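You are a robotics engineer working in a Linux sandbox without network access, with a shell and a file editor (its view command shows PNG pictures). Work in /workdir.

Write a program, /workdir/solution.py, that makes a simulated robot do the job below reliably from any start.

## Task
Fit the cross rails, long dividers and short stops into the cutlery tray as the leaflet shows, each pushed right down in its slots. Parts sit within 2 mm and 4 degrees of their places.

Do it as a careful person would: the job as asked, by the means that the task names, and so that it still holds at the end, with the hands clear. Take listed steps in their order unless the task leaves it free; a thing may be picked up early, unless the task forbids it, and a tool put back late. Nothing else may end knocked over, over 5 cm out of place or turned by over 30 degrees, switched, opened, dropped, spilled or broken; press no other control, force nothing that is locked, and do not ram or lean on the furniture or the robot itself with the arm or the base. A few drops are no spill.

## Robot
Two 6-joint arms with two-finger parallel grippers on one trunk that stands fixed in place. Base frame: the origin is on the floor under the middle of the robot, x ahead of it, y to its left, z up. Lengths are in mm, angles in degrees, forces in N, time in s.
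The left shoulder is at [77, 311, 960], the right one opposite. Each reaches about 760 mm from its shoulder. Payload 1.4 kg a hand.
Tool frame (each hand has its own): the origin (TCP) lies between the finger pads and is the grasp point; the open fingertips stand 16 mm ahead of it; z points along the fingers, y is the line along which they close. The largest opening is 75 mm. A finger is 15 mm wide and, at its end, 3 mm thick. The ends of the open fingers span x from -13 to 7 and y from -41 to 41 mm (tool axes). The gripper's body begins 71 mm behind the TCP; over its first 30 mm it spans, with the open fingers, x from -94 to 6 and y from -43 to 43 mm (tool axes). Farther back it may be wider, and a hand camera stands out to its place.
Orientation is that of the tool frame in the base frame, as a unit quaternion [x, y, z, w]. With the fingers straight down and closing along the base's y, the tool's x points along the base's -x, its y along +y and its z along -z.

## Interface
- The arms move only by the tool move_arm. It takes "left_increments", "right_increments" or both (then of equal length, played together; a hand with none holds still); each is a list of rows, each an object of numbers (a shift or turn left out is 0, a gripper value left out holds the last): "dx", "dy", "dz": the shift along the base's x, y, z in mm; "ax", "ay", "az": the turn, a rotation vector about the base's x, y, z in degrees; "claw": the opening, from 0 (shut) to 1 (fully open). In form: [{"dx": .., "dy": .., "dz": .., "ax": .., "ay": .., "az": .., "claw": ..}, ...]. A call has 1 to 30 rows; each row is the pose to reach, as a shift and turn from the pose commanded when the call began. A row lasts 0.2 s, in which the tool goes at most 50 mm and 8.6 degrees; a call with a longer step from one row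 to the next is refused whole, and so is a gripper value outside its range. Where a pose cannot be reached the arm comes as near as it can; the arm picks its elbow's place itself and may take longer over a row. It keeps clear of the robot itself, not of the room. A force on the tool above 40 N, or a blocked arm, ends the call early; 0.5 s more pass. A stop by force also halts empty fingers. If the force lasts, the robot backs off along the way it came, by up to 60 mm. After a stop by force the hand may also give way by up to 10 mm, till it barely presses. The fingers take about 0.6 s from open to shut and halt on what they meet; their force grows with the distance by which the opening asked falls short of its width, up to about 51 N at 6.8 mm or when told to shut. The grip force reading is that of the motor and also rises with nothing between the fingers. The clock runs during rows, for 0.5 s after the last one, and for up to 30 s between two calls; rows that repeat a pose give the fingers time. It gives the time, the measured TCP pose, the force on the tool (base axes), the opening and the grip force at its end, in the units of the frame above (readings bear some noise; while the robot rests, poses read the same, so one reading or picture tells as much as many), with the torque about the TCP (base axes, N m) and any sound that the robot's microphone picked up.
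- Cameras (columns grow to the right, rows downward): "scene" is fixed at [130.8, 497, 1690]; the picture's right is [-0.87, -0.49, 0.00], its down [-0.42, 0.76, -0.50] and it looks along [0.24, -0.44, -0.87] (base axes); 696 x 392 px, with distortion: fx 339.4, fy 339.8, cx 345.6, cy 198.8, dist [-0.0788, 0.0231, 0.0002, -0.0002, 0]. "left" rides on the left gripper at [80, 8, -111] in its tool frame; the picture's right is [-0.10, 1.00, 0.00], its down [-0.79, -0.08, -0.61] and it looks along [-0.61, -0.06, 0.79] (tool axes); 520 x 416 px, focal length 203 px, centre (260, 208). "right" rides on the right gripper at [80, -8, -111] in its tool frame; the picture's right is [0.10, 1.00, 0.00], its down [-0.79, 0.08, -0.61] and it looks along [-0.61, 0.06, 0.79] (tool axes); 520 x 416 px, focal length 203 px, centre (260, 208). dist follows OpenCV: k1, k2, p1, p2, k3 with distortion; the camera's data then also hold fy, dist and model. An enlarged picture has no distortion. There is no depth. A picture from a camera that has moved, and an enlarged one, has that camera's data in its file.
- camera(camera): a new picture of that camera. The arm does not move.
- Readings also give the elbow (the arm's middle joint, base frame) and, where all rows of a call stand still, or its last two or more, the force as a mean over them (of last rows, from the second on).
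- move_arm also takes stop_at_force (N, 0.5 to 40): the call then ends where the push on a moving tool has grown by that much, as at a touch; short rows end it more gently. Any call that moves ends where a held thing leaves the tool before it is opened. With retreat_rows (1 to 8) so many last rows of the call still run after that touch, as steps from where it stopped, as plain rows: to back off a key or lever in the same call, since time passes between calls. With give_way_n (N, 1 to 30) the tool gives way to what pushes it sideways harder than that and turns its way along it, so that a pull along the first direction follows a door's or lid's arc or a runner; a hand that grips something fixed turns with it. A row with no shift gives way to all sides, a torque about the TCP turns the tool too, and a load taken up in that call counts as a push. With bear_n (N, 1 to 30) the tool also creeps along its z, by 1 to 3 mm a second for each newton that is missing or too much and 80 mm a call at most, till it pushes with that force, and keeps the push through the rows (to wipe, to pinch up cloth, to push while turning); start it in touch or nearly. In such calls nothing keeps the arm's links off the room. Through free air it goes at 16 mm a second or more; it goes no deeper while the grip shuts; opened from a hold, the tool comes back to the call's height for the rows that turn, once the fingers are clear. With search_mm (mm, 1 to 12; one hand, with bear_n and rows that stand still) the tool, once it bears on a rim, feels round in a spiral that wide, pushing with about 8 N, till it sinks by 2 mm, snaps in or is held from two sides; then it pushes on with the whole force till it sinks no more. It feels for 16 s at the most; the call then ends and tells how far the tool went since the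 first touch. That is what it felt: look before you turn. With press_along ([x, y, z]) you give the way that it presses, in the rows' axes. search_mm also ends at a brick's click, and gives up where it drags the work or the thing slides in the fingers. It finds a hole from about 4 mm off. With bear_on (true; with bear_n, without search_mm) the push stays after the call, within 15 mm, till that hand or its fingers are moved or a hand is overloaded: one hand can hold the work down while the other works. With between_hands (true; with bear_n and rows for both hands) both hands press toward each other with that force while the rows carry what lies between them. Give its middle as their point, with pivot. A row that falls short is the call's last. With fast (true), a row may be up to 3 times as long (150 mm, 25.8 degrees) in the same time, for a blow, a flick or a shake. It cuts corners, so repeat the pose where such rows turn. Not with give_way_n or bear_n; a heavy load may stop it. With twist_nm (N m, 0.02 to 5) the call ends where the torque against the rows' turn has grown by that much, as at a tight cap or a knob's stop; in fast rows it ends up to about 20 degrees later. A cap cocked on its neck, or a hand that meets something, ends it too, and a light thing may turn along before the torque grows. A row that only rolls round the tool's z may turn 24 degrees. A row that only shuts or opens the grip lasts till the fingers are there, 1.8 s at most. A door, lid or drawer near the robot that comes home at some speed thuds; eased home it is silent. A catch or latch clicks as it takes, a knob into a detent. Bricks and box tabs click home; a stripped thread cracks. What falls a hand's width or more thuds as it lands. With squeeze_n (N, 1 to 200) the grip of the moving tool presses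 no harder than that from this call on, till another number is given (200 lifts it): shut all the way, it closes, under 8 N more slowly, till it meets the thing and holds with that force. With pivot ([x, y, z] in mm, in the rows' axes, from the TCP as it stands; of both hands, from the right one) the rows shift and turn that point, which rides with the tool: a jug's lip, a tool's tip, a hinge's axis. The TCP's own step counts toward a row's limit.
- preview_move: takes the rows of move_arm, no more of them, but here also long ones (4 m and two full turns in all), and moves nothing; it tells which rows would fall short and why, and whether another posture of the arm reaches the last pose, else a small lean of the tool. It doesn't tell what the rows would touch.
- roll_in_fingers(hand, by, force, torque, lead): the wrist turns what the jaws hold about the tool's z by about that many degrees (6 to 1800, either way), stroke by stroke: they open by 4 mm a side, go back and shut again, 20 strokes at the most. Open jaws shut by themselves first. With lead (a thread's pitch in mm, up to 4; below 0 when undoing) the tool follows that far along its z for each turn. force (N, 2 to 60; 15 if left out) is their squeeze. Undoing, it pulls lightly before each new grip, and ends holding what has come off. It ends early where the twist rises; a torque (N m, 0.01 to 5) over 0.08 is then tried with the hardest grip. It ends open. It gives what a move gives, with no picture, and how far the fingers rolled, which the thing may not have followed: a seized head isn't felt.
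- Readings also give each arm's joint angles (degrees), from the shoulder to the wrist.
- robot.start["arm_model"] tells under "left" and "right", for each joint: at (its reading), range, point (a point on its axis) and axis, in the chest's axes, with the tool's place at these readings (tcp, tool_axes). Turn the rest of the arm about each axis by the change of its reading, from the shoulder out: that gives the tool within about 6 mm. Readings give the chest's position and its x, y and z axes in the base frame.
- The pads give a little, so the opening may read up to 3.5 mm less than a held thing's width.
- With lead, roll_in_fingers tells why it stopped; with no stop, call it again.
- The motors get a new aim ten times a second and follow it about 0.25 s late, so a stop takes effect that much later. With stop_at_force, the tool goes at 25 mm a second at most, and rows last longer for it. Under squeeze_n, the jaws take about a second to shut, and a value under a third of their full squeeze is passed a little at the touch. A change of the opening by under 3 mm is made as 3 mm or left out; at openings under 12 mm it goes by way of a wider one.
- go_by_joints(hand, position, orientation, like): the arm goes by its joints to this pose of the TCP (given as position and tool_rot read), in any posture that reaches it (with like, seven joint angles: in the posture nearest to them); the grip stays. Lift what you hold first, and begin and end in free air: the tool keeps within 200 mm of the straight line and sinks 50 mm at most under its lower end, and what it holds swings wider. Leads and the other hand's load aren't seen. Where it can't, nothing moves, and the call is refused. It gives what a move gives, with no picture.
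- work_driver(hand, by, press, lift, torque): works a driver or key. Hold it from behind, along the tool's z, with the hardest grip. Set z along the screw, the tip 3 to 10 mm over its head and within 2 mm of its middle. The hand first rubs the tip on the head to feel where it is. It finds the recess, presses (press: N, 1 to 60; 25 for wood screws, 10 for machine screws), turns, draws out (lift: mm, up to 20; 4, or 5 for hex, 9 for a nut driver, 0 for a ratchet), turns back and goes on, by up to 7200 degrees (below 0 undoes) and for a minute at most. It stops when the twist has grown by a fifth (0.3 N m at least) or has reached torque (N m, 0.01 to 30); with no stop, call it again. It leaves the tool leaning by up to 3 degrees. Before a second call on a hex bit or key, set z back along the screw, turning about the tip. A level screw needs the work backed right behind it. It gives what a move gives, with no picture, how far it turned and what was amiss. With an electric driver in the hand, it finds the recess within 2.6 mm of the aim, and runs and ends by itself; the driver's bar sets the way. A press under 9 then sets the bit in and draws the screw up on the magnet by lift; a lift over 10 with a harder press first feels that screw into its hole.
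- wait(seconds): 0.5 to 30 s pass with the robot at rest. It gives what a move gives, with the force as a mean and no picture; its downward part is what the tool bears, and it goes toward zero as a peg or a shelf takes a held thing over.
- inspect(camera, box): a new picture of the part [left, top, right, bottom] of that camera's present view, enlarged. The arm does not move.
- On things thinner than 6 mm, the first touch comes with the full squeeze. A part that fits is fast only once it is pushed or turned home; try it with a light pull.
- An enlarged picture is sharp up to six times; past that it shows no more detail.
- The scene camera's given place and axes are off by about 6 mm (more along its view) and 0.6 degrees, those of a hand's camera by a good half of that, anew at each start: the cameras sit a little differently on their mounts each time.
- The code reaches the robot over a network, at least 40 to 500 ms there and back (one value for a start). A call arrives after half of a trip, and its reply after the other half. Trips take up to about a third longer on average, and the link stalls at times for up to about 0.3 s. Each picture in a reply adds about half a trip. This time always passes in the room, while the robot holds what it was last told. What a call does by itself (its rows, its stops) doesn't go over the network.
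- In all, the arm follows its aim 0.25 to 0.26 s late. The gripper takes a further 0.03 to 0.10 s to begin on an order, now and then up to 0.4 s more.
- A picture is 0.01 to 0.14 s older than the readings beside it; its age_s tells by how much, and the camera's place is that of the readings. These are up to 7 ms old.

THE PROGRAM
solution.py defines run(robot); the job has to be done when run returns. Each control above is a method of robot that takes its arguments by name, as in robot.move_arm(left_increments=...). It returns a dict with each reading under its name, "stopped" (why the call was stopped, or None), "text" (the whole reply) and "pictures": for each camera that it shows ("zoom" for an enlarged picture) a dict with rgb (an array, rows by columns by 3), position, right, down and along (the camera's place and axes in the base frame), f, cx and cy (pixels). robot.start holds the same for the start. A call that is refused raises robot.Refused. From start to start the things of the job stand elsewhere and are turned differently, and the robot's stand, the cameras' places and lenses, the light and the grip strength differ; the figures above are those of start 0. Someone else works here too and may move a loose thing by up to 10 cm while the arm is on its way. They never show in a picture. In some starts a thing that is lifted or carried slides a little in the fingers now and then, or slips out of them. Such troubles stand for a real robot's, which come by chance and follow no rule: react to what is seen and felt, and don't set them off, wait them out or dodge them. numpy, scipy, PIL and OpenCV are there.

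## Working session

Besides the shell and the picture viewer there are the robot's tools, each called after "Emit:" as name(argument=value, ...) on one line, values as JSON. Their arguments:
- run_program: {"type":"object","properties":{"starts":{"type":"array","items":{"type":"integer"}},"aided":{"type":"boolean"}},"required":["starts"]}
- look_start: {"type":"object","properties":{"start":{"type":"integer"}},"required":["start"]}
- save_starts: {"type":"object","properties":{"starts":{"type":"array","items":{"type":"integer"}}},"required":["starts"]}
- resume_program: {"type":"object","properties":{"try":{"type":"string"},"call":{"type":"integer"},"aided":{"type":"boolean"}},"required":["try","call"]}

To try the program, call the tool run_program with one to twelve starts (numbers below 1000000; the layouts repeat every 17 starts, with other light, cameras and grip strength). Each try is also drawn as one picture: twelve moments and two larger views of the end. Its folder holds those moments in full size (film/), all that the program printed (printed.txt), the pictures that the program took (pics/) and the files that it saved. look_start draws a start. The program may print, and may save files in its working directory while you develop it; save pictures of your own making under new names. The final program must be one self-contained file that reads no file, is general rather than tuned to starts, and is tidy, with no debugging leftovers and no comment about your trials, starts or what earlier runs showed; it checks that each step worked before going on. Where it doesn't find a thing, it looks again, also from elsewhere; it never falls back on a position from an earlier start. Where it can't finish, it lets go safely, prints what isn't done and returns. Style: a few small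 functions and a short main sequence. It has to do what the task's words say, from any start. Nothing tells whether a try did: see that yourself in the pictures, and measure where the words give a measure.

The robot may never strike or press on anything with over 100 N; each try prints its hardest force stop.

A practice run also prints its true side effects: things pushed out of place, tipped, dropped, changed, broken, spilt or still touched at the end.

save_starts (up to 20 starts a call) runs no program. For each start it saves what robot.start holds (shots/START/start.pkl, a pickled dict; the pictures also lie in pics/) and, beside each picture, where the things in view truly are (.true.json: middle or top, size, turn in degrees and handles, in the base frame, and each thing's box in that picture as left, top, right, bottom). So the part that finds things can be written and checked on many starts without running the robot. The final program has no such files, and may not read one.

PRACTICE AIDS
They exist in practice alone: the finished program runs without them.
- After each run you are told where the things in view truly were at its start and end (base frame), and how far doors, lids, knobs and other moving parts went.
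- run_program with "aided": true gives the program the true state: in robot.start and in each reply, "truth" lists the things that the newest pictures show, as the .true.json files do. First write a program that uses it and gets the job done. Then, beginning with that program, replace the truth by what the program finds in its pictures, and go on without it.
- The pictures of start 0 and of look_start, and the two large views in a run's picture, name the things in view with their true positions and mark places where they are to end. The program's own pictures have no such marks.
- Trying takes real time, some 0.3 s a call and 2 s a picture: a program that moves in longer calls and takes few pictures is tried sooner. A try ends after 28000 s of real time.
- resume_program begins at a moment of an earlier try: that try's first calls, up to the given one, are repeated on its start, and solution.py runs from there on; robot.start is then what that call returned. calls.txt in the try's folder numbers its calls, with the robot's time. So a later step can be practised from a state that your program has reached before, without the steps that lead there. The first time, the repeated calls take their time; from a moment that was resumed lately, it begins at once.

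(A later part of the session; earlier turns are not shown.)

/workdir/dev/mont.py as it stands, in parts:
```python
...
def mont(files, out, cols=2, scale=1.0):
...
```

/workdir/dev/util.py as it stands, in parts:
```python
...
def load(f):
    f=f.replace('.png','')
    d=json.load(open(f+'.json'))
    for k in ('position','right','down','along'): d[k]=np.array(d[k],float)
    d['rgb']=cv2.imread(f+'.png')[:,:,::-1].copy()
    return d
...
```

View /workdir/start0/pics/000_scene.png

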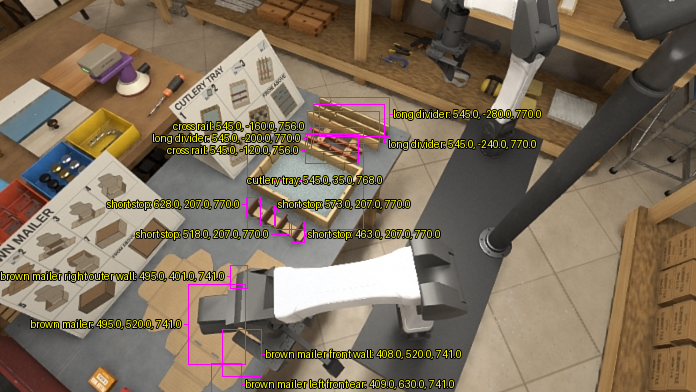

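```bash
cd /workdir; ls runs; ls runs/010_start5 | head -100; cat runs/010_start5/printed.txt | cut -c1-250 | head -150
```

```text
002_start0
003_start13
004_start0
005_start5
006_start1
007_start2
008_start5
009_start5
010_start1
010_start5
calls.txt
d001_calibrate.jpg
d002_calibrate.jpg
d003_calibrate.jpg
d004_calibrate.jpg
d005_tray.jpg
d006_part.jpg
d007_tray.jpg
d008_part.jpg
d009_tray.jpg
d010_part.jpg
d011_tray.jpg
d012_part.jpg
d013_tray.jpg
d014_part.jpg
d015_tray.jpg
d016_part.jpg
d017_tray.jpg
d018_part.jpg
d019_tray.jpg
d020_part.jpg
d021_tray.jpg
d022_part.jpg
d023_tray.jpg
d024_part.jpg
d025_tray.jpg
d026_part.jpg
d027_tray.jpg
d028_part.jpg
d029_tray.jpg
d030_part.jpg
d031_tray.jpg
d032_part.jpg
d033_tray.jpg
d034_part.jpg
d035_tray.jpg
d036_part.jpg
d037_tray.jpg
d038_part.jpg
d039_tray.jpg
d040_part.jpg
d041_tray.jpg
d042_part.jpg
d043_tray.jpg
d044_part.jpg
d045_tray.jpg
d046_part.jpg
d047_tray.jpg
d048_part.jpg
d049_tray.jpg
d050_part.jpg
d051_tray.jpg
d052_part.jpg
d053_tray.jpg
d054_part.jpg
d055_tray.jpg
d056_part.jpg
d057_tray.jpg
d058_part.jpg
d059_tray.jpg
d060_part.jpg
d061_tray.jpg
d062_part.jpg
d063_tray.jpg
d064_part.jpg
d065_tray.jpg
d066_part.jpg
d067_tray.jpg
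d068_part.jpg
d069_tray.jpg
d070_part.jpg
d071_tray.jpg
d072_part.jpg
d073_tray.jpg
d074_part.jpg
d075_tray.jpg
d076_part.jpg
d077_tray.jpg
d078_part.jpg
d079_tray.jpg
d080_part.jpg
d081_tray.jpg
d082_part.jpg
d083_tray.jpg
d084_part.jpg
d085_tray.jpg
d086_part.jpg
dump.pkl
film
film.png
log.pkl
pics
printed.txt
solution.py
===== cross rail right cost 0.0 [-90.   0.] [-28.75   0.    23.     0.   180.     0.  ] 32.0
[4] d001_calibrate.jpg share=0.9 joints=[41.18 49.01 49.69 65.88 89.87  0.71] moved=[-2.31 -1.25 -2.11  0.43  0.5  -1.44]
[4] miss miss=0.02 offsets=[-0.34  0.21  0.11 -0.21 -0.41  0.97] base=[-1.82  0.21 -0.19  0.01 -0.02 -0.27]
[6] d002_calibrate.jpg share=0.9 joints=[ 28.21  26.31  79.6   55.41  66.84 -50.3 ] moved=[-0.22  1.53  1.32 -0.12 -0.11  0.3 ]
[6] miss miss=0.8 offsets=[-0.36  0.4  -0.25 -0.08 -0.55  0.75] base=[-2.28 -1.64 -0.19 -0.15 -0.05 -0.34]
[8] d003_calibrate.jpg share=0.96 joints=[ 54.34  25.08  80.58  54.62 113.29  47.63] moved=[-0.87 -1.28 -2.19  0.25 -0.23  0.03]
[8] miss miss=0.81 offsets=[-0.2  -0.    0.59 -0.58 -0.54  1.27] base=[ 1.96 -6.07 -0.87 -0.24 -0.2  -0.01]
[10] d004_calibrate.jpg share=0.91 joints=[41.66 13.24 98.14 38.71 90.77 -0.78] moved=[-1.08  0.71  0.9   0.    0.03  0.11]
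[10] miss miss=1.02 offsets=[-0.21  0.13  0.57 -0.68 -0.6   1.23] base=[ 1.79 -6.44 -0.07 -0.26 -0.23 -0.04]
[12] d005_tray.jpg share=0.73 moved=[ 0.41 -1.18 -2.57  0.16  0.41  0.07] sd=[0.19 0.21 0.31 0.1  0.19 0.1 ]
[12] d006_part.jpg share=0.7 moved=[-1.79 -2.75  1.57 -0.04  0.02  0.4 ] sd=[0.39 0.15 0.76 0.28 0.27 0.11]
[14] d007_tray.jpg share=0.86 moved=[-0.51  0.86  0.3   0.    0.02  0.2 ] sd=[0.18 0.26 0.3  0.11 0.14 0.1 ]
[14] d008_part.jpg share=0.72 moved=[ 0.18  0.62  0.33  0.02 -0.04 -0.02] sd=[0.41 0.14 0.64 0.28 0.26 0.09]
[18] shut miss=[ 0.19  0.82  0.94 -0.13  0.08 -0.19] w=9.1
[22] d009_tray.jpg share=0.76 moved=[-2.69  2.02  2.2  -0.1  -0.2   0.1 ] sd=[0.12 0.13 0.17 0.11 0.1  0.05]
[23] d010_part.jpg share=0.53 moved=[-0.34  0.07 -0.23  0.02  0.05 -0.04] sd=[0.19 0.15 0.39 0.28 0.45 0.18]
[23] state x=-2.52 y=[-3.98 -6.08] h=[65.68 67.17] roll=0.04 F=[-0.2  0.1  0.3] slip=[-0.36  0.06 -0.25  0.02  0.05 -0.04] sag=[ 0.52 -0.11 -0.44  0.09 -0.04  0.24]
[27] d011_tray.jpg share=0.86 moved=[-0.02 -0.39  0.44 -0.24 -0.24 -0.12] sd=[0.1  0.11 0.13 0.1  0.1  0.05]
[28] d012_part.jpg share=0.53 moved=[ 0.1   0.17 -0.81  0.03 -0.2  -0.04] sd=[0.14 0.17 0.37 0.29 0.51 0.21]
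[28] state x=2.09 y=[-0.48  0.17] h=[52.77 55.7 ] roll=0.21 F=[0.3 0.9 0. ] slip=[ 0.18  0.16 -0.71  0.03 -0.2  -0.04] sag=[ 0.4  -0.07 -0.99  0.03 -0.07  0.21]
[31] d013_tray.jpg share=0.87 moved=[ 0.24 -0.5   0.14 -0.14 -0.07 -0.02] sd=[0.1  0.11 0.13 0.1  0.1  0.05]
[32] d014_part.jpg share=0.51 moved=[ 0.06  0.13 -0.76  0.03 -0.18 -0.07] sd=[0.15 0.17 0.38 0.29 0.49 0.2 ]
[32] state x=1.86 y=[-0.39  0.25] h=[53.46 55.1 ] roll=-0.05 F=[-1.1 -1.3 -0.1] slip=[ 0.13  0.11 -0.67  0.03 -0.18 -0.07] sag=[ 0.3   0.08 -0.89 -0.06 -0.13  0.16]
[34] d015_tray.jpg share=0.88 moved=[ 0.4  -0.11 -0.51  0.01  0.1  -0.05] sd=[0.11 0.12 0.14 0.11 0.1  0.05]
[35] d016_part.jpg share=0.53 moved=[ 0.07  0.11 -0.68  0.03 -0.12 -0.05] sd=[0.14 0.13 0.43 0.29 0.53 0.16]
[35] state x=1.4 y=[0.98 0.66] h=[48.34 48.26] roll=0.25 F=[-0.3 -0.7  1.9] slip=[ 0.12  0.09 -0.62  0.03 -0.12 -0.05] sag=[ 0.3   0.08 -0.89 -0.06 -0.13  0.16]
[37] d017_tray.jpg share=0.87 moved=[-0.48  0.41 -0.16 -0.01 -0.11  0.05] sd=[0.11 0.12 0.14 0.11 0.1  0.05]
[38] d018_part.jpg share=0.5 moved=[ 0.09  0.1  -0.63  0.02 -0.27 -0.07] sd=[0.11 0.14 0.38 0.3  0.45 0.16]
[38] state x=0.83 y=[0.34 0.04] h=[46.71 48.09] roll=0.44 F=[-0.8 -1.4  3.2] slip=[ 0.2   0.07 -0.49  0.02 -0.27 -0.07] sag=[ 0.3   0.08 -0.89 -0.06 -0.13  0.16]
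[41] d019_tray.jpg share=0.84 moved=[ 0.45 -3.56  0.22 -0.25  0.21 -0.16] sd=[0.11 0.12 0.12 0.11 0.1  0.05]
[42] d020_part.jpg share=0.54 moved=[-0.88 -0.01  0.53  0.01  0.12 -0.02] sd=[0.12 0.11 0.3  0.3  0.44 0.13]
[42] state x=-0.89 y=[ 0.11 -0.24] h=[31.79 35.3 ] roll=-0.18 F=[0.5 1.4 0.1] slip=[-0.93 -0.02  0.47  0.01  0.12 -0.02] sag=[ 0.3   0.08 -0.89 -0.06 -0.13  0.16]
[44] d021_tray.jpg share=0.91 moved=[-0.65  1.57  0.25  0.17  0.    0.05] sd=[0.11 0.12 0.11 0.1  0.09 0.05]
[45] d022_part.jpg share=0.68 moved=[-0.59 -0.01  0.16 -0.02 -0.12 -0.03] sd=[0.39 0.1  0.65 0.29 0.51 0.11]
[45] state x=-0.74 y=[0.28 0.25] h=[14.48 15.28] roll=0.43 F=[-1.1 -1.1 -0.2] slip=[-0.55 -0.03  0.22 -0.02 -0.12 -0.03] sag=[ 0.3   0.08 -0.89 -0.06 -0.13  0.16]
[47] d023_tray.jpg share=0.89 moved=[-0.15  1.78 -0.24  0.14 -0.04  0.17] sd=[0.11 0.11 0.1  0.09 0.1  0.05]
[48] d024_part.jpg share=0.69 moved=[-0.57 -0.01  0.14 -0.03  0.06 -0.01] sd=[0.38 0.1  0.63 0.28 0.55 0.11]
[48] state x=-0.91 y=[0.27 0.26] h=[ 0.92 -0.02] roll=0.46 F=[-0.9 -1.3  3.6] slip=[-0.59 -0.04  0.11 -0.03  0.06 -0.01] sag=[ 0.3   0.08 -0.89 -0.06 -0.13  0.16]
[50] d025_tray.jpg share=0.88 moved=[-0.16  0.04 -0.74  0.1   0.14  0.  ] sd=[0.11 0.11 0.1  0.09 0.1  0.05]
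[51] d026_part.jpg share=0.77 moved=[-0.66 -0.04  0.31 -0.05  0.05 -0.01] sd=[0.37 0.1  0.62 0.26 0.55 0.11]
[51] state x=-1.02 y=[0.24 0.24] h=[ 1.17 -0.09] roll=0.14 F=[1.6 0.1 9.1] slip=[-0.68 -0.06  0.28 -0.05  0.05 -0.01] sag=[ 0.3   0.08 -0.89 -0.06 -0.13  0.16]
RESULT True
===== cross rail right cost 2.4 [-10.   0.] [-27.95   0.    22.45   0.   165.     0.  ] 32.0
[56] d027_tray.jpg share=0.93 moved=[ 2.48 -2.67 -2.16  0.08 -0.03 -0.34] sd=[0.26 0.4  0.39 0.12 0.14 0.1 ]
[56] d028_part.jpg share=0.78 moved=[-0.75 -3.26  1.28 -0.05 -0.01  0.22] sd=[0.32 0.15 0.57 0.28 0.25 0.1 ]
[58] d029_tray.jpg share=0.92 moved=[ 1.17  1.43 -0.77 -0.02 -0.14 -0.01] sd=[0.45 0.37 0.32 0.09 0.12 0.11]
[58] d030_part.jpg share=0.76 moved=[-0.08  0.64  0.43 -0.01  0.05 -0.14] sd=[0.3  0.15 0.45 0.28 0.23 0.1 ]
[61] shut miss=[ 1.13  1.56  0.8  -0.35  0.1   0.01] w=9.1
[65] d031_tray.jpg share=0.9 moved=[-3.21  1.9   3.75  0.   -0.09  0.55] sd=[0.09 0.09 0.09 0.06 0.06 0.04]
[66] d032_part.jpg share=0.66 moved=[ 0.41  0.19 -0.36  0.05 -0.43 -0.04] sd=[0.23 0.09 0.28 0.25 0.26 0.08]
[66] state x=-2.97 y=[-3.75 -6.58] h=[63.37 63.52] roll=-0.47 F=[-0.6  0.5  0.2] slip=[ 0.58  0.19 -0.15  0.05 -0.43 -0.04] sag=[ 0.53  0.27  0.2   0.08 -0.13  0.1 ]
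[69] d033_tray.jpg share=0.9 moved=[ 0.    0.1   0.23  0.08 -0.02 -0.13] sd=[0.09 0.09 0.09 0.06 0.06 0.04]
[70] d034_part.jpg share=0.65 moved=[ 0.47  0.24 -0.38  0.08 -0.54 -0.02] sd=[0.23 0.1  0.29 0.25 0.27 0.09]
[70] state x=2.01 y=[-0.04  0.18] h=[54.52 56.19] roll=-0.09 F=[-0.3  0.5  0.2] slip=[ 0.68  0.26 -0.12  0.08 -0.54 -0.02] sag=[-0.02  0.5  -0.45  0.05 -0.03  0.22]
[72] d035_tray.jpg share=0.89 moved=[-0.27 -0.25  0.18 -0.03 -0.02  0.01] sd=[0.1  0.09 0.09 0.06 0.06 0.04]
[73] d036_part.jpg share=0.63 moved=[ 0.39  0.24 -0.32  0.07 -0.45  0.  ] sd=[0.23 0.1  0.28 0.25 0.27 0.09]
[73] state x=2.22 y=[0.25 0.53] h=[53.68 55.11] roll=-0.09 F=[ 0.2 -1.1 -0.3] slip=[ 0.57  0.26 -0.1   0.07 -0.45  0.  ] sag=[ 0.09  0.51 -0.38  0.07  0.01  0.2 ]
[75] d037_tray.jpg share=0.88 moved=[ 0.21 -0.4  -0.5  -0.1   0.06  0.04] sd=[0.11 0.08 0.09 0.06 0.06 0.04]
[76] d038_part.jpg share=0.61 moved=[ 0.26  0.2  -0.3   0.01 -0.37 -0.04] sd=[0.24 0.1  0.3  0.27 0.26 0.09]
[76] state x=1.22 y=[1.32 0.51] h=[47.25 47.91] roll=0.07 F=[-0.4 -0.6  1.6] slip=[ 0.4   0.19 -0.11  0.01 -0.37 -0.04] sag=[ 0.09  0.51 -0.38  0.07  0.01  0.2 ]
[79] d039_tray.jpg share=0.89 moved=[ 0.5  -3.37 -0.12 -0.29  0.17 -0.31] sd=[0.11 0.09 0.08 0.06 0.05 0.04]
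[80] d040_part.jpg share=0.6 moved=[ 0.28  0.25 -0.3   0.03 -0.49 -0.12] sd=[0.32 0.09 0.34 0.29 0.32 0.09]
[80] state x=0.87 y=[ 0.46 -0.07] h=[30.02 35.06] roll=-0.06 F=[ 0.3  0.5 -0.2] slip=[ 0.47  0.2  -0.06  0.03 -0.49 -0.12] sag=[ 0.09  0.51 -0.38  0.07  0.01  0.2 ]
[82] d041_tray.jpg share=0.93 moved=[-0.46  2.87  0.54  0.25 -0.08  0.34] sd=[0.1  0.1  0.08 0.06 0.05 0.04]
[83] d042_part.jpg share=0.64 moved=[ 0.18  0.34 -0.19  0.02 -0.43 -0.19] sd=[0.77 0.1  0.69 0.29 0.35 0.08]
[83] state x=0.53 y=[ 0.69 -0.07] h=[17.4  19.54] roll=0.29 F=[3.7 3.5 0.7] slip=[ 0.35  0.25  0.02  0.02 -0.43 -0.19] sag=[ 0.09  0.51 -0.38  0.07  0.01  0.2 ]
[85] d043_tray.jpg share=0.87 moved=[-0.65  0.51 -0.58  0.   -0.09 -0.08] sd=[0.13 0.11 0.08 0.06 0.05 0.06]
[86] d044_part.jpg share=0.83 moved=[-0.13  0.14  0.13  0.01 -0.16 -0.08] sd=[0.8  0.12 0.71 0.29 0.35 0.1 ]
[86] state x=-0.12 y=[ 0.24 -0.19] h=[-0.69 -0.14] roll=0.21 F=[-0.2 -1.1  3.1] slip=[-0.07  0.1   0.21  0.01 -0.16 -0.08] sag=[ 0.09  0.51 -0.38  0.07  0.01  0.2 ]
[88] d045_tray.jpg share=0.87 moved=[-0.67 -0.42 -1.11 -0.13  0.08  0.1 ] sd=[0.12 0.1  0.08 0.05 0.04 0.05]
[89] d046_part.jpg share=0.82 moved=[-0.14  0.1   0.13  0.01 -0.2  -0.04] sd=[0.8  0.12 0.7  0.29 0.35 0.09]
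[89] state x=-0.05 y=[ 0.19 -0.09] h=[-0.78 -0.17] roll=0.28 F=[-1.4 -1.2 10.1] slip=[-0.06  0.09  0.22  0.01 -0.2  -0.04] sag=[ 0.09  0.51 -0.38  0.07  0.01  0.2 ]
RESULT True
===== long divider right cost 3.9 [ 0.  51.5] [-43.99   0.    41.86   0.   150.     0.  ] 28.0
[94] d047_tray.jpg share=0.91 moved=[ 4.77 -2.11 -2.31  0.07 -0.04 -0.71] sd=[0.64 0.64 0.49 0.11 0.14 0.17]
[94] d048_part.jpg share=0.74 moved=[ 1.64 -2.65  0.11  0.09 -0.01 -0.17] sd=[3.78 0.26 1.9  0.28 0.28 0.07]
[96] d049_tray.jpg share=0.89 moved=[ 1.31  1.11 -1.24 -0.16 -0.05 -0.3 ] sd=[0.59 0.5  0.37 0.1  0.13 0.17]
[96] d050_part.jpg share=0.74 moved=[ 0.98  0.18  0.02 -0.   -0.05 -0.01] sd=[2.39 0.26 0.91 0.28 0.26 0.06]
[100] shut miss=[-0.13  0.55 -0.14 -0.12 -0.08 -0.12] w=5.2
[104] d051_tray.jpg share=0.93 moved=[-3.18  0.92  6.29  0.32 -0.05  0.66] sd=[0.12 0.08 0.11 0.08 0.06 0.05]
[105] d052_part.jpg share=0.62 moved=[ 0.52 -0.32 -0.09  0.15 -0.32  0.37] sd=[0.7  0.16 0.93 0.17 0.93 0.13]
[105] state x=5.26 y=[-1.9  -2.08] h=[59.91 60.21] roll=-0.38 F=[-0.2 -0.2  0.1] slip=[ 0.75  0.08  0.15  0.15 -0.32  0.37] sag=[ 1.82 -0.05  1.45  0.13 -0.37 -0.05]
[111] d053_tray.jpg share=0.94 moved=[-0.83  0.41  0.23  0.09  0.18  0.19] sd=[0.12 0.08 0.11 0.08 0.07 0.06]
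[112] d054_part.jpg share=0.63 moved=[ 0.23 -0.3  -0.05  0.14 -0.33  0.42] sd=[0.66 0.16 0.9  0.18 0.87 0.13]
[112] state x=5.15 y=[-0.5  -0.57] h=[53.24 59.33] roll=0.07 F=[ 1.5  0.8 -0.7] slip=[ 0.47  0.12  0.2   0.14 -0.33  0.42] sag=[ 1.04  0.03  2.07  0.12 -0.35  0.02]
[118] d055_tray.jpg share=0.94 moved=[-0.39  0.32 -0.29  0.08 -0.04 -0.04] sd=[0.12 0.08 0.11 0.08 0.07 0.05]
[119] d056_part.jpg share=0.61 moved=[ 0.3  -0.3  -0.05  0.12 -0.29  0.39] sd=[0.69 0.16 0.93 0.17 0.92 0.13]
[119] state x=5.23 y=[-0.39  0.55] h=[54.05 57.96] roll=0.28 F=[2.5 1.2 0.2] slip=[ 0.51  0.09  0.17  0.12 -0.29  0.39] sag=[ 0.04  0.37  2.35  0.1  -0.1   0.15]
[121] d057_tray.jpg share=0.95 moved=[ 0.11 -0.43 -0.09 -0.12  0.03  0.05] sd=[0.12 0.08 0.1  0.08 0.06 0.06]
[122] d058_part.jpg share=0.63 moved=[ 0.24 -0.3  -0.08  0.12 -0.32  0.42] sd=[1.63 0.16 0.92 0.18 0.92 0.13]
[122] state x=5.27 y=[-0.95 -0.29] h=[45.62 49.84] roll=0.29 F=[ 0.6 -0.5  0.6] slip=[ 0.47  0.11  0.18  0.12 -0.32  0.42] sag=[ 0.04  0.37  2.35  0.1  -0.1   0.15]
[125] d059_tray.jpg share=0.94 moved=[-2.21  0.67 -0.6   0.05  0.29  0.26] sd=[0.11 0.09 0.1  0.07 0.06 0.06]
[126] d060_part.jpg share=0.53 moved=[-0.21 -0.32 -0.19  0.13 -0.37  0.48] sd=[1.67 0.17 0.93 0.2  0.94 0.13]
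[126] state x=5.13 y=[-0.88 -0.53] h=[33.31 40.34] roll=0.32 F=[ 3.4 -0.4  1. ] slip=[ 0.06  0.14  0.1   0.13 -0.37  0.48] sag=[ 0.04  0.37  2.35  0.1  -0.1   0.15]
[128] d061_tray.jpg share=0.89 moved=[ 1.22  0.02  0.53 -0.   -0.29 -0.07] sd=[0.12 0.09 0.09 0.07 0.06 0.06]
[129] d062_part.jpg share=0.34 moved=[-0.08 -0.37 -0.14  0.06 -0.33  0.44] sd=[1.97 0.18 0.94 0.23 0.95 0.15]
[129] state x=5.23 y=[ 0.15 -1.42] h=[20.97 24.12] roll=0.31 F=[3.1 1.2 0.7] slip=[ 0.  0. -0.  0.  0.  0.] sag=[ 0.04  0.37  2.35  0.1  -0.1   0.15]
[131] d063_tray.jpg share=0.85 moved=[-0.33 -0.19 -0.79 -0.02  0.16 -0.1 ] sd=[0.11 0.1  0.08 0.06 0.06 0.05]
[132] d064_part.jpg share=0.33 moved=[-0.07 -0.31 -0.19  0.08 -0.33  0.4 ] sd=[1.97 0.17 0.95 0.24 0.89 0.15]
[132] state x=6.43 y=[ 0.28 -0.66] h=[ 9.43 13.4 ] roll=0.44 F=[1.5 0.  4.4] slip=[-0.  0.  0.  0.  0.  0.] sag=[ 0.04  0.37  2.35  0.1  -0.1   0.15]
[135] d065_tray.jpg share=0.88 moved=[-0.42  0.01 -0.04 -0.03  0.06 -0.  ] sd=[0.11 0.09 0.08 0.06 0.06 0.05]
[136] d066_part.jpg share=0.29 moved=[-0.1  -0.3  -0.17  0.08 -0.28  0.42] sd=[1.98 0.2  0.98 0.25 0.97 0.17]
[136] state x=6.36 y=[ 0.45 -1.19] h=[ 9.55 13.25] roll=0.39 F=[2.5 1.6 4.8] slip=[ 0.  0.  0.  0. -0.  0.] sag=[ 0.04  0.37  2.35  0.1  -0.1   0.15]
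[138] d067_tray.jpg share=0.88 moved=[-0.17  0.24 -0.59  0.02 -0.03 -0.03] sd=[0.11 0.1  0.08 0.06 0.06 0.05]
[139] d068_part.jpg share=0.31 moved=[-0.07 -0.31 -0.23  0.07 -0.34  0.42] sd=[1.97 0.2  0.94 0.25 0.95 0.16]
[139] state x=6.24 y=[ 0.42 -1.23] h=[ 9.77 12.78] roll=0.26 F=[ 1.9 -0.5  5.3] slip=[-0.  0.  0.  0. -0.  0.] sag=[ 0.04  0.37  2.35  0.1  -0.1   0.15]
[141] d069_tray.jpg share=0.87 moved=[-0.21  0.06 -0.28 -0.03  0.08  0.12] sd=[0.11 0.1  0.08 0.06 0.06 0.05]
[142] d070_part.jpg share=0.3 moved=[-0.08 -0.32 -0.17  0.08 -0.28  0.44] sd=[1.98 0.2  0.97 0.25 0.97 0.17]
[142] state x=6.23 y=[ 0.42 -1.28] h=[ 9.56 13.  ] roll=0.26 F=[1.9 1.2 7.8] slip=[-0.  0. -0.  0.  0.  0.] sag=[ 0.04  0.37  2.35  0.1  -0.1   0.15]
[144] d071_tray.jpg share=0.87 moved=[-0.52 -0.22 -0.1  -0.07  0.12  0.06] sd=[0.11 0.1  0.08 0.06 0.06 0.05]
[145] d072_part.jpg share=0.29 moved=[-0.08 -0.3  -0.17  0.08 -0.3   0.47] sd=[1.97 0.2  0.98 0.25 0.97 0.17]
[145] state x=6.09 y=[ 0.42 -1.36] h=[ 9.67 12.44] roll=0.08 F=[ 1.8 -0.4  7.9] slip=[ 0.  0.  0. -0.  0. -0.] sag=[ 0.04  0.37  2.35  0.1  -0.1   0.15]
[147] d073_tray.jpg share=0.87 moved=[-0.3  -0.17 -0.36  0.01  0.04 -0.01] sd=[0.1  0.1  0.08 0.06 0.06 0.05]
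[148] d074_part.jpg share=0.29 moved=[-0.09 -0.31 -0.18  0.08 -0.3   0.45] sd=[1.97 0.2  0.98 0.25 0.97 0.17]
[148] state x=6.0 y=[ 0.38 -1.37] h=[ 9.72 12.12] roll=0.07 F=[ 1.1 -0.4  9.5] slip=[ 0.  0.  0. -0. -0.  0.] sag=[ 0.04  0.37  2.35  0.1  -0.1   0.15]
[150] d075_tray.jpg share=0.87 moved=[-0.03  0.35 -0.14 -0.01 -0.03  0.01] sd=[0.11 0.1  0.08 0.06 0.06 0.05]
[151] d076_part.jpg share=0.35 moved=[-0.03 -0.3  -0.16  0.05 -0.24  0.36] sd=[1.96 0.19 0.9  0.25 0.79 0.16]
[151] state x=5.95 y=[ 0.23 -1.  ] h=[ 9.64 11.87] roll=0.04 F=[ 1.5  0.9 10.3] slip=[ 0.  0.  0.  0. -0.  0.] sag=[ 0.04  0.37  2.35  0.1  -0.1   0.15]
[153] d077_tray.jpg share=0.86 moved=[-0.33 -0.09 -0.38 -0.03  0.09  0.08] sd=[0.11 0.1  0.08 0.06 0.06 0.05]
[154] d078_part.jpg share=0.3 moved=[-0.08 -0.27 -0.16  0.08 -0.27  0.42] sd=[1.99 0.2  0.96 0.26 0.97 0.17]
[154] state x=5.76 y=[ 0.33 -1.25] h=[ 9.74 11.19] roll=-0.29 F=[ 0.8 -0.9 12.2] slip=[ 0. -0. -0.  0.  0. -0.] sag=[ 0.04  0.37  2.35  0.1  -0.1   0.15]
[156] d079_tray.jpg share=0.88 moved=[-0.13 -0.23 -0.17 -0.04  0.05 -0.06] sd=[0.11 0.1  0.08 0.07 0.06 0.05]
[157] d080_part.jpg share=0.3 moved=[-0.05 -0.28 -0.16  0.09 -0.24  0.39] sd=[1.99 0.2  0.94 0.26 0.94 0.16]
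[157] state x=5.74 y=[ 0.1  -1.17] h=[ 9.61 10.76] roll=-0.25 F=[ 1.4  0.  14.3] slip=[ 0.  0. -0. -0.  0.  0.] sag=[ 0.04  0.37  2.35  0.1  -0.1   0.15]
[159] d081_tray.jpg share=0.87 moved=[-0.31  0.03 -0.64 -0.05  0.09 -0.02] sd=[0.11 0.1  0.08 0.06 0.06 0.05]
[160] d082_part.jpg share=0.35 moved=[-0.14 -0.28 -0.19  0.09 -0.27  0.38] sd=[1.97 0.2  0.97 0.25 0.97 0.16]
[160] state x=5.76 y=[ 0.05 -0.89] h=[ 9.55 10.04] roll=-0.45 F=[ 1.2 -1.1 14.8] slip=[ 0. -0.  0.  0.  0.  0.] sag=[ 0.04  0.37  2.35  0.1  -0.1   0.15]
[162] d083_tray.jpg share=0.87 moved=[ 0.08  0.47 -0.    0.06 -0.01  0.1 ] sd=[0.11 0.1  0.08 0.07 0.06 0.05]
[163] d084_part.jpg share=0.33 moved=[-0.01 -0.29 -0.19  0.07 -0.25  0.36] sd=[1.95 0.2  0.9  0.26 0.87 0.16]
[163] state x=5.99 y=[-0.17 -0.97] h=[9.54 9.3 ] roll=-0.91 F=[ 0.9 -0.7 17.4] slip=[ 0. -0.  0.  0.  0. -0.] sag=[ 0.04  0.37  2.35  0.1  -0.1   0.15]
[165] d085_tray.jpg share=0.84 moved=[-0.53 -0.48 -0.15  0.01 -0.05 -0.04] sd=[0.11 0.11 0.09 0.07 0.06 0.06]
[166] d086_part.jpg share=0.36 moved=[-0.03 -0.25 -0.17  0.07 -0.21  0.29] sd=[1.99 0.19 0.97 0.25 0.96 0.16]
[166] state x=6.37 y=[-0.35 -0.73] h=[9.13 8.66] roll=-0.33 F=[ 0.8 -1.5 18.2] slip=[-0.  0. -0.  0.  0. -0.] sag=[ 0.04  0.37  2.35  0.1  -0.1   0.15]
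Traceback (most recent call last):
  File "solution.py", line 900, in run
    main(robot)
    ~~~~^^^^^^^
  File "solution.py", line 931, in run
    ok = (enter_lane if shape is STOP else enter)(cell, plan) and sink(cell, plan)
                                                                  ~~~~^^^^^^^^^^^^
  File "solution.py", line 794, in sink
    work(cell, plan, pose((0, 0, height)), (0, 0, -4 - stuck, 0, 0, 0), (force, force, 120 * force))
    ~~~~^^^^^^^^^^^^^^^^^^^^^^^^^^^^^^^^^^^^^^^^^^^^^^^^^^^^^^^^^^^^^^^^^^^^^^^^^^^^^^^^^^^^^^^^^^^^
  File "solution.py", line 746, in work
    arm.play(arm.line(arm.aim, aims[0], 40) + aims[1:] + aims[-1:])
    ~~~~~~~~^^^^^^^^^^^^^^^^^^^^^^^^^^^^^^^^^^^^^^^^^^^^^^^^^^^^^^^
```

```bash
cd /workdir/runs/010_start5; python3 ../../dev/mont.py /tmp/m1.jpg 3 0.75 d001_calibrate.jpg d006_part.jpg d008_part.jpg d011_tray.jpg d012_part.jpg d048_part.jpg d050_part.jpg d053_tray.jpg d054_part.jpg; cat ../../dev/mont.py; ls pics | head -20; cat calls.txt | head -30 | cut -c1-200
```

```text
import sys, cv2, numpy as np
def mont(files, out, cols=2, scale=1.0):
    ims=[cv2.imread(f) if isinstance(f,str) else f for f in files]
    ims=[cv2.resize(i,None,fx=scale,fy=scale,interpolation=cv2.INTER_CUBIC if scale>1 else cv2.INTER_AREA) if scale!=1 else i for i in ims]
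    h=max(i.shape[0] for i in ims); w=max(i.shape[1] for i in ims)
    rows=(len(ims)+cols-1)//cols
    M=np.zeros((rows*h,cols*w,3),np.uint8)
    for k,i in enumerate(ims):
        M[k//cols*h:k//cols*h+i.shape[0],k%cols*w:k%cols*w+i.shape[1]]=i
    cv2.imwrite(out,M)
if __name__=='__main__':
    mont(sys.argv[4:],sys.argv[1],int(sys.argv[2]),float(sys.argv[3]))
000_left.json
000_left.png
000_right.json
000_right.png
000_scene.json
000_scene.png
006_right.json
006_right.png
008_right.json
008_right.png
011_right.json
011_right.png
013_right.json
013_right.png
016_right.json
016_right.png
018_right.json
018_right.png
029_right.json
029_right.png
1 3.5 s move_arm
2 7.7 s move_arm
3 13.8 s move_arm
4 14.1 s camera
5 18.2 s move_arm
6 18.6 s camera
7 24.5 s move_arm
8 24.8 s camera
9 28.5 s move_arm
10 28.9 s camera
11 33.2 s move_arm
12 33.5 s camera
13 35.8 s move_arm
14 36.1 s camera
15 38.0 s move_arm
16 39.3 s move_arm
17 40.5 s move_arm
18 42.2 s move_arm
19 43.9 s move_arm
20 45.7 s move_arm
21 51.9 s move_arm
22 52.2 s camera
23 52.8 s inspect
24 54.4 s move_arm
25 55.6 s move_arm
26 56.8 s move_arm
27 57.1 s camera
28 57.6 s inspect
29 58.9 s move_arm
30 60.2 s move_arm
```

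View /tmp/m1.jpg

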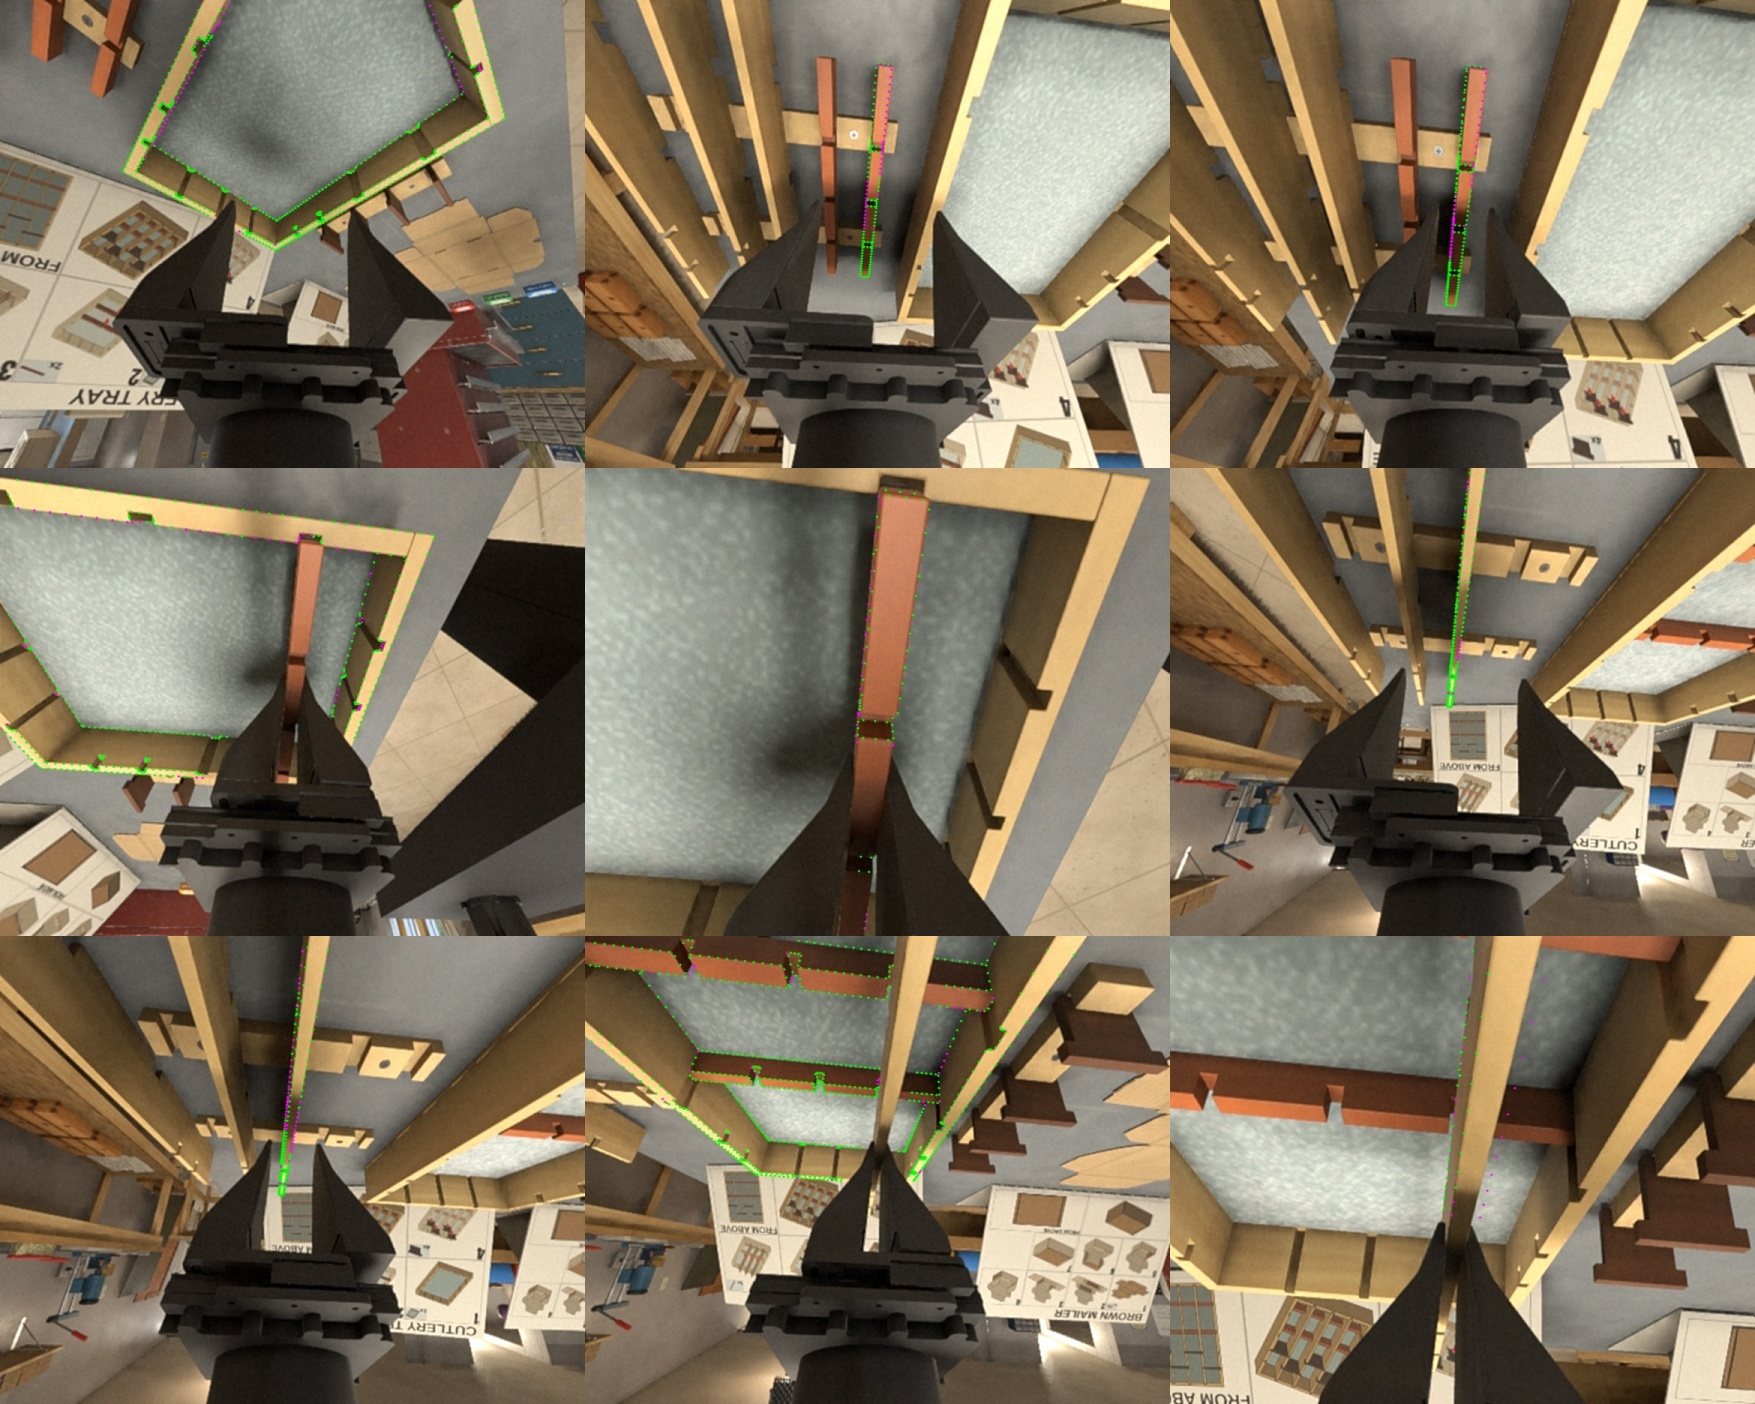

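```bash
cd /workdir; python3 - <<'E'
import json
j=json.load(open('shots/13/pics/000_scene.true.json'))
print(j.keys())
for t in j['things'][:6]: print(t)
print(set(t['name'] for t in j['things']))
E
cat runs/010_start5/pics/029_right.json; ls runs/010_start5/film; ls -la --time-style=full-iso runs/010_start5/pics | sed -n '4p;$p'; ls -la --time-style=full-iso runs/010_start5/d001* runs/010_start5/d086* runs/010_start1/d001*
```

```text
dict_keys(['time_s', 'things'])
{'name': 'cutlery tray', 'centre': [396.0, 163.0, 768.0], 'size': [220.0, 300.0, 56.0], 'yaw': -45.0, 'tilt': 0, 'foot_top_z': [740.0, 796.0], 'box': [276, 127, 439, 254]}
{'name': 'cross rail', 'centre': [506.0, 53.0, 756.0], 'size': [207.0, 10.0, 22.0], 'yaw': 45.0, 'tilt': 0, 'foot_top_z': [745.0, 767.0], 'box': [355, 210, 435, 260]}
{'name': 'cross rail', 'centre': [534.0, 25.0, 756.0], 'size': [207.0, 10.0, 22.0], 'yaw': 45.0, 'tilt': 0, 'foot_top_z': [745.0, 767.0], 'box': [365, 222, 447, 274]}
{'name': 'long divider', 'centre': [562.0, -3.0, 770.0], 'size': [6.0, 287.0, 50.0], 'yaw': -45.0, 'tilt': 0, 'foot_top_z': [745.0, 795.0], 'box': [361, 218, 475, 298]}
{'name': 'long divider', 'centre': [590.0, -32.0, 770.0], 'size': [6.0, 287.0, 50.0], 'yaw': -45.0, 'tilt': 0, 'foot_top_z': [745.0, 795.0], 'box': [372, 231, 488, 313]}
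{'name': 'long divider', 'centre': [619.0, -60.0, 770.0], 'size': [6.0, 287.0, 50.0], 'yaw': -45.0, 'tilt': 0, 'foot_top_z': [745.0, 795.0], 'box': [384, 245, 502, 329]}
{'brown mailer right outer wall', 'brown mailer right inner wall', 'short stop', 'long divider', 'brown mailer back wall', 'brown mailer right back ear', 'cutlery tray leaflet', 'brown mailer right lid wing', 'cutlery tray', 'cross rail'}
{"position": [370.7, -72.4, 948.0], "right": [-0.9928, -0.1202, -0.0011], "down": [-0.0955, 0.7825, 0.6153], "along": [-0.0732, 0.6109, -0.7883], "f": 203.3, "cx": 260.0, "cy": 208.0, "age_s": 0.049}00_0s.png
01_24s.png
02_46s.png
03_63s.png
04_85s.png
05_107s.png
06_125s.png
07_150s.png
08_177s.png
09_215s.png
10_263s.png
11_296s.png
-rw-r--r-- 1 agent agent    198 1970-01-01 00:00:00.000000000 +0000 000_left.json
-rw-r--r-- 1 agent agent 323728 1970-01-01 00:00:00.000000000 +0000 197_zoom.png
-rw-r--r-- 1 agent agent 181105 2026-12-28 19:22:31.062566424 +0000 runs/010_start1/d001_calibrate.jpg
-rw-r--r-- 1 agent agent 145694 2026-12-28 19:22:30.758248387 +0000 runs/010_start5/d001_calibrate.jpg
-rw-r--r-- 1 agent agent 119386 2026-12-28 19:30:11.136691897 +0000 runs/010_start5/d086_part.jpg
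```

```bash
cd /workdir; python3 - <<'E'
import sys; sys.path.insert(0,'dev')
from mont import mont
mont([f'shots/{i}/pics/000_scene.png' for i in [0,1,2,3,5,6,7,8,9,10,11,12,13,14,15,16,4]],'/tmp/m1.jpg',3,0.9)
E
```

```text
(no output)
```

View /tmp/m1.jpg

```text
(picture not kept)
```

```bash
cd /workdir; python3 - <<'E'
import json,pickle
for i in (0,1,5,13):
    j=json.load(open(f'shots/{i}/pics/000_scene.true.json'))
    for t in j['things']:
        if 'leaflet' in t['name']: print(i,t)
for i in range(17):
    s=pickle.load(open(f'shots/{i}/start.pkl','rb'))
    print(i,[round(v) for v in s['left_position']],[round(v) for v in s['right_position']], s['chest position'], [round(v,2) for v in s['left_tool_rot']])
print(s['arm_model']['left'])
E
```

```text
13 {'name': 'cutlery tray leaflet', 'centre': [619.0, 380.0, 873.0], 'size': [420.0, 193.0, 265.0], 'yaw': -30.0, 'tilt': 0, 'foot_top_z': [740.0, 1005.0], 'box': [373, 15, 580, 208]}
0 [258, 467, 996] [267, -459, 969] [0.0, 0.0, 960.0] [-0.0, 1.0, 0.01, 0.0]
1 [269, -49, 972] [305, -343, 970] [0.1, 0.1, 960.1] [0.0, 1.0, -0.01, 0.0]
2 [307, 128, 970] [310, -121, 970] [0.1, -0.1, 959.8] [0.0, 1.0, -0.0, -0.0]
3 [303, 139, 1005] [315, -113, 970] [0.0, 0.0, 960.0] [0.0, 1.0, -0.0, -0.0]
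4 [258, 468, 969] [268, -460, 1007] [0.1, -0.2, 960.2] [-0.0, 1.0, 0.01, 0.0]
5 [297, 153, 1020] [317, -102, 970] [0.1, 0.1, 960.0] [0.0, 1.0, -0.0, 0.0]
6 [272, -28, 972] [265, -292, 971] [-0.0, -0.1, 960.0] [0.0, 1.0, -0.0, 0.0]
7 [259, 472, 970] [265, -456, 1011] [-0.2, 0.0, 960.2] [-0.0, 1.0, 0.01, -0.0]
8 [255, 467, 998] [267, -454, 995] [-0.1, -0.1, 959.9] [-0.0, 1.0, 0.01, 0.0]
9 [316, 347, 968] [246, -306, 1017] [-0.0, 0.2, 960.0] [-0.0, 1.0, 0.01, -0.0]
10 [256, 469, 969] [268, -458, 968] [-0.1, -0.1, 959.8] [0.0, 1.0, 0.01, -0.0]
11 [255, 467, 1023] [314, -110, 970] [-0.1, -0.1, 960.0] [-0.0, 1.0, 0.01, 0.0]
12 [271, -28, 971] [240, -361, 969] [-0.0, 0.2, 960.1] [0.0, 1.0, -0.0, -0.0]
13 [297, 259, 1004] [304, -388, 968] [-0.2, -0.0, 960.1] [0.0, 1.0, -0.0, -0.0]
14 [259, 468, 969] [265, -456, 998] [-0.1, -0.1, 960.0] [-0.0, 1.0, 0.0, 0.0]
15 [298, 152, 970] [266, -454, 1012] [0.0, 0.0, 959.8] [0.0, 1.0, 0.0, 0.0]
16 [344, 193, 970] [268, -458, 968] [-0.0, -0.2, 960.0] [0.0, 1.0, -0.0, 0.0]
{'at': [17.91, 15.84, 0.0, 88.7, 75.21, 89.67, 17.91], 'range': [[-148.0, 173.0], [-88.0, 118.0], [0.0, 0.0], [2.0, 175.0], [-88.0, 88.0], [2.0, 178.0], [-118.0, 118.0]], 'point': [[60.0, 300.0, -40.9], [79.0, 293.8, 0.0], [79.0, 293.8, 0.0], [147.6, 271.7, 254.0], [387.6, 194.1, 250.5], [425.5, 181.9, 176.7], [388.0, 193.8, 141.2]], 'axis': [[0.0, 0.0, -1.0], [0.3075, 0.9516, 0.0], [0.0, 0.0, 0.0], [0.3075, 0.9516, 0.0], [0.3075, 0.9516, 0.0], [0.9516, -0.3075, 0.0043], [-0.0024, 0.0068, 1.0]], 'slides': [False, False, False, False, False, False, False], 'tcp': [344.3, 192.9, 10.1], 'tool_axes': [[-1.0, -0.0001, -0.0024], [-0.0001, 1.0, -0.0068], [0.0024, -0.0068, -1.0]]}
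```

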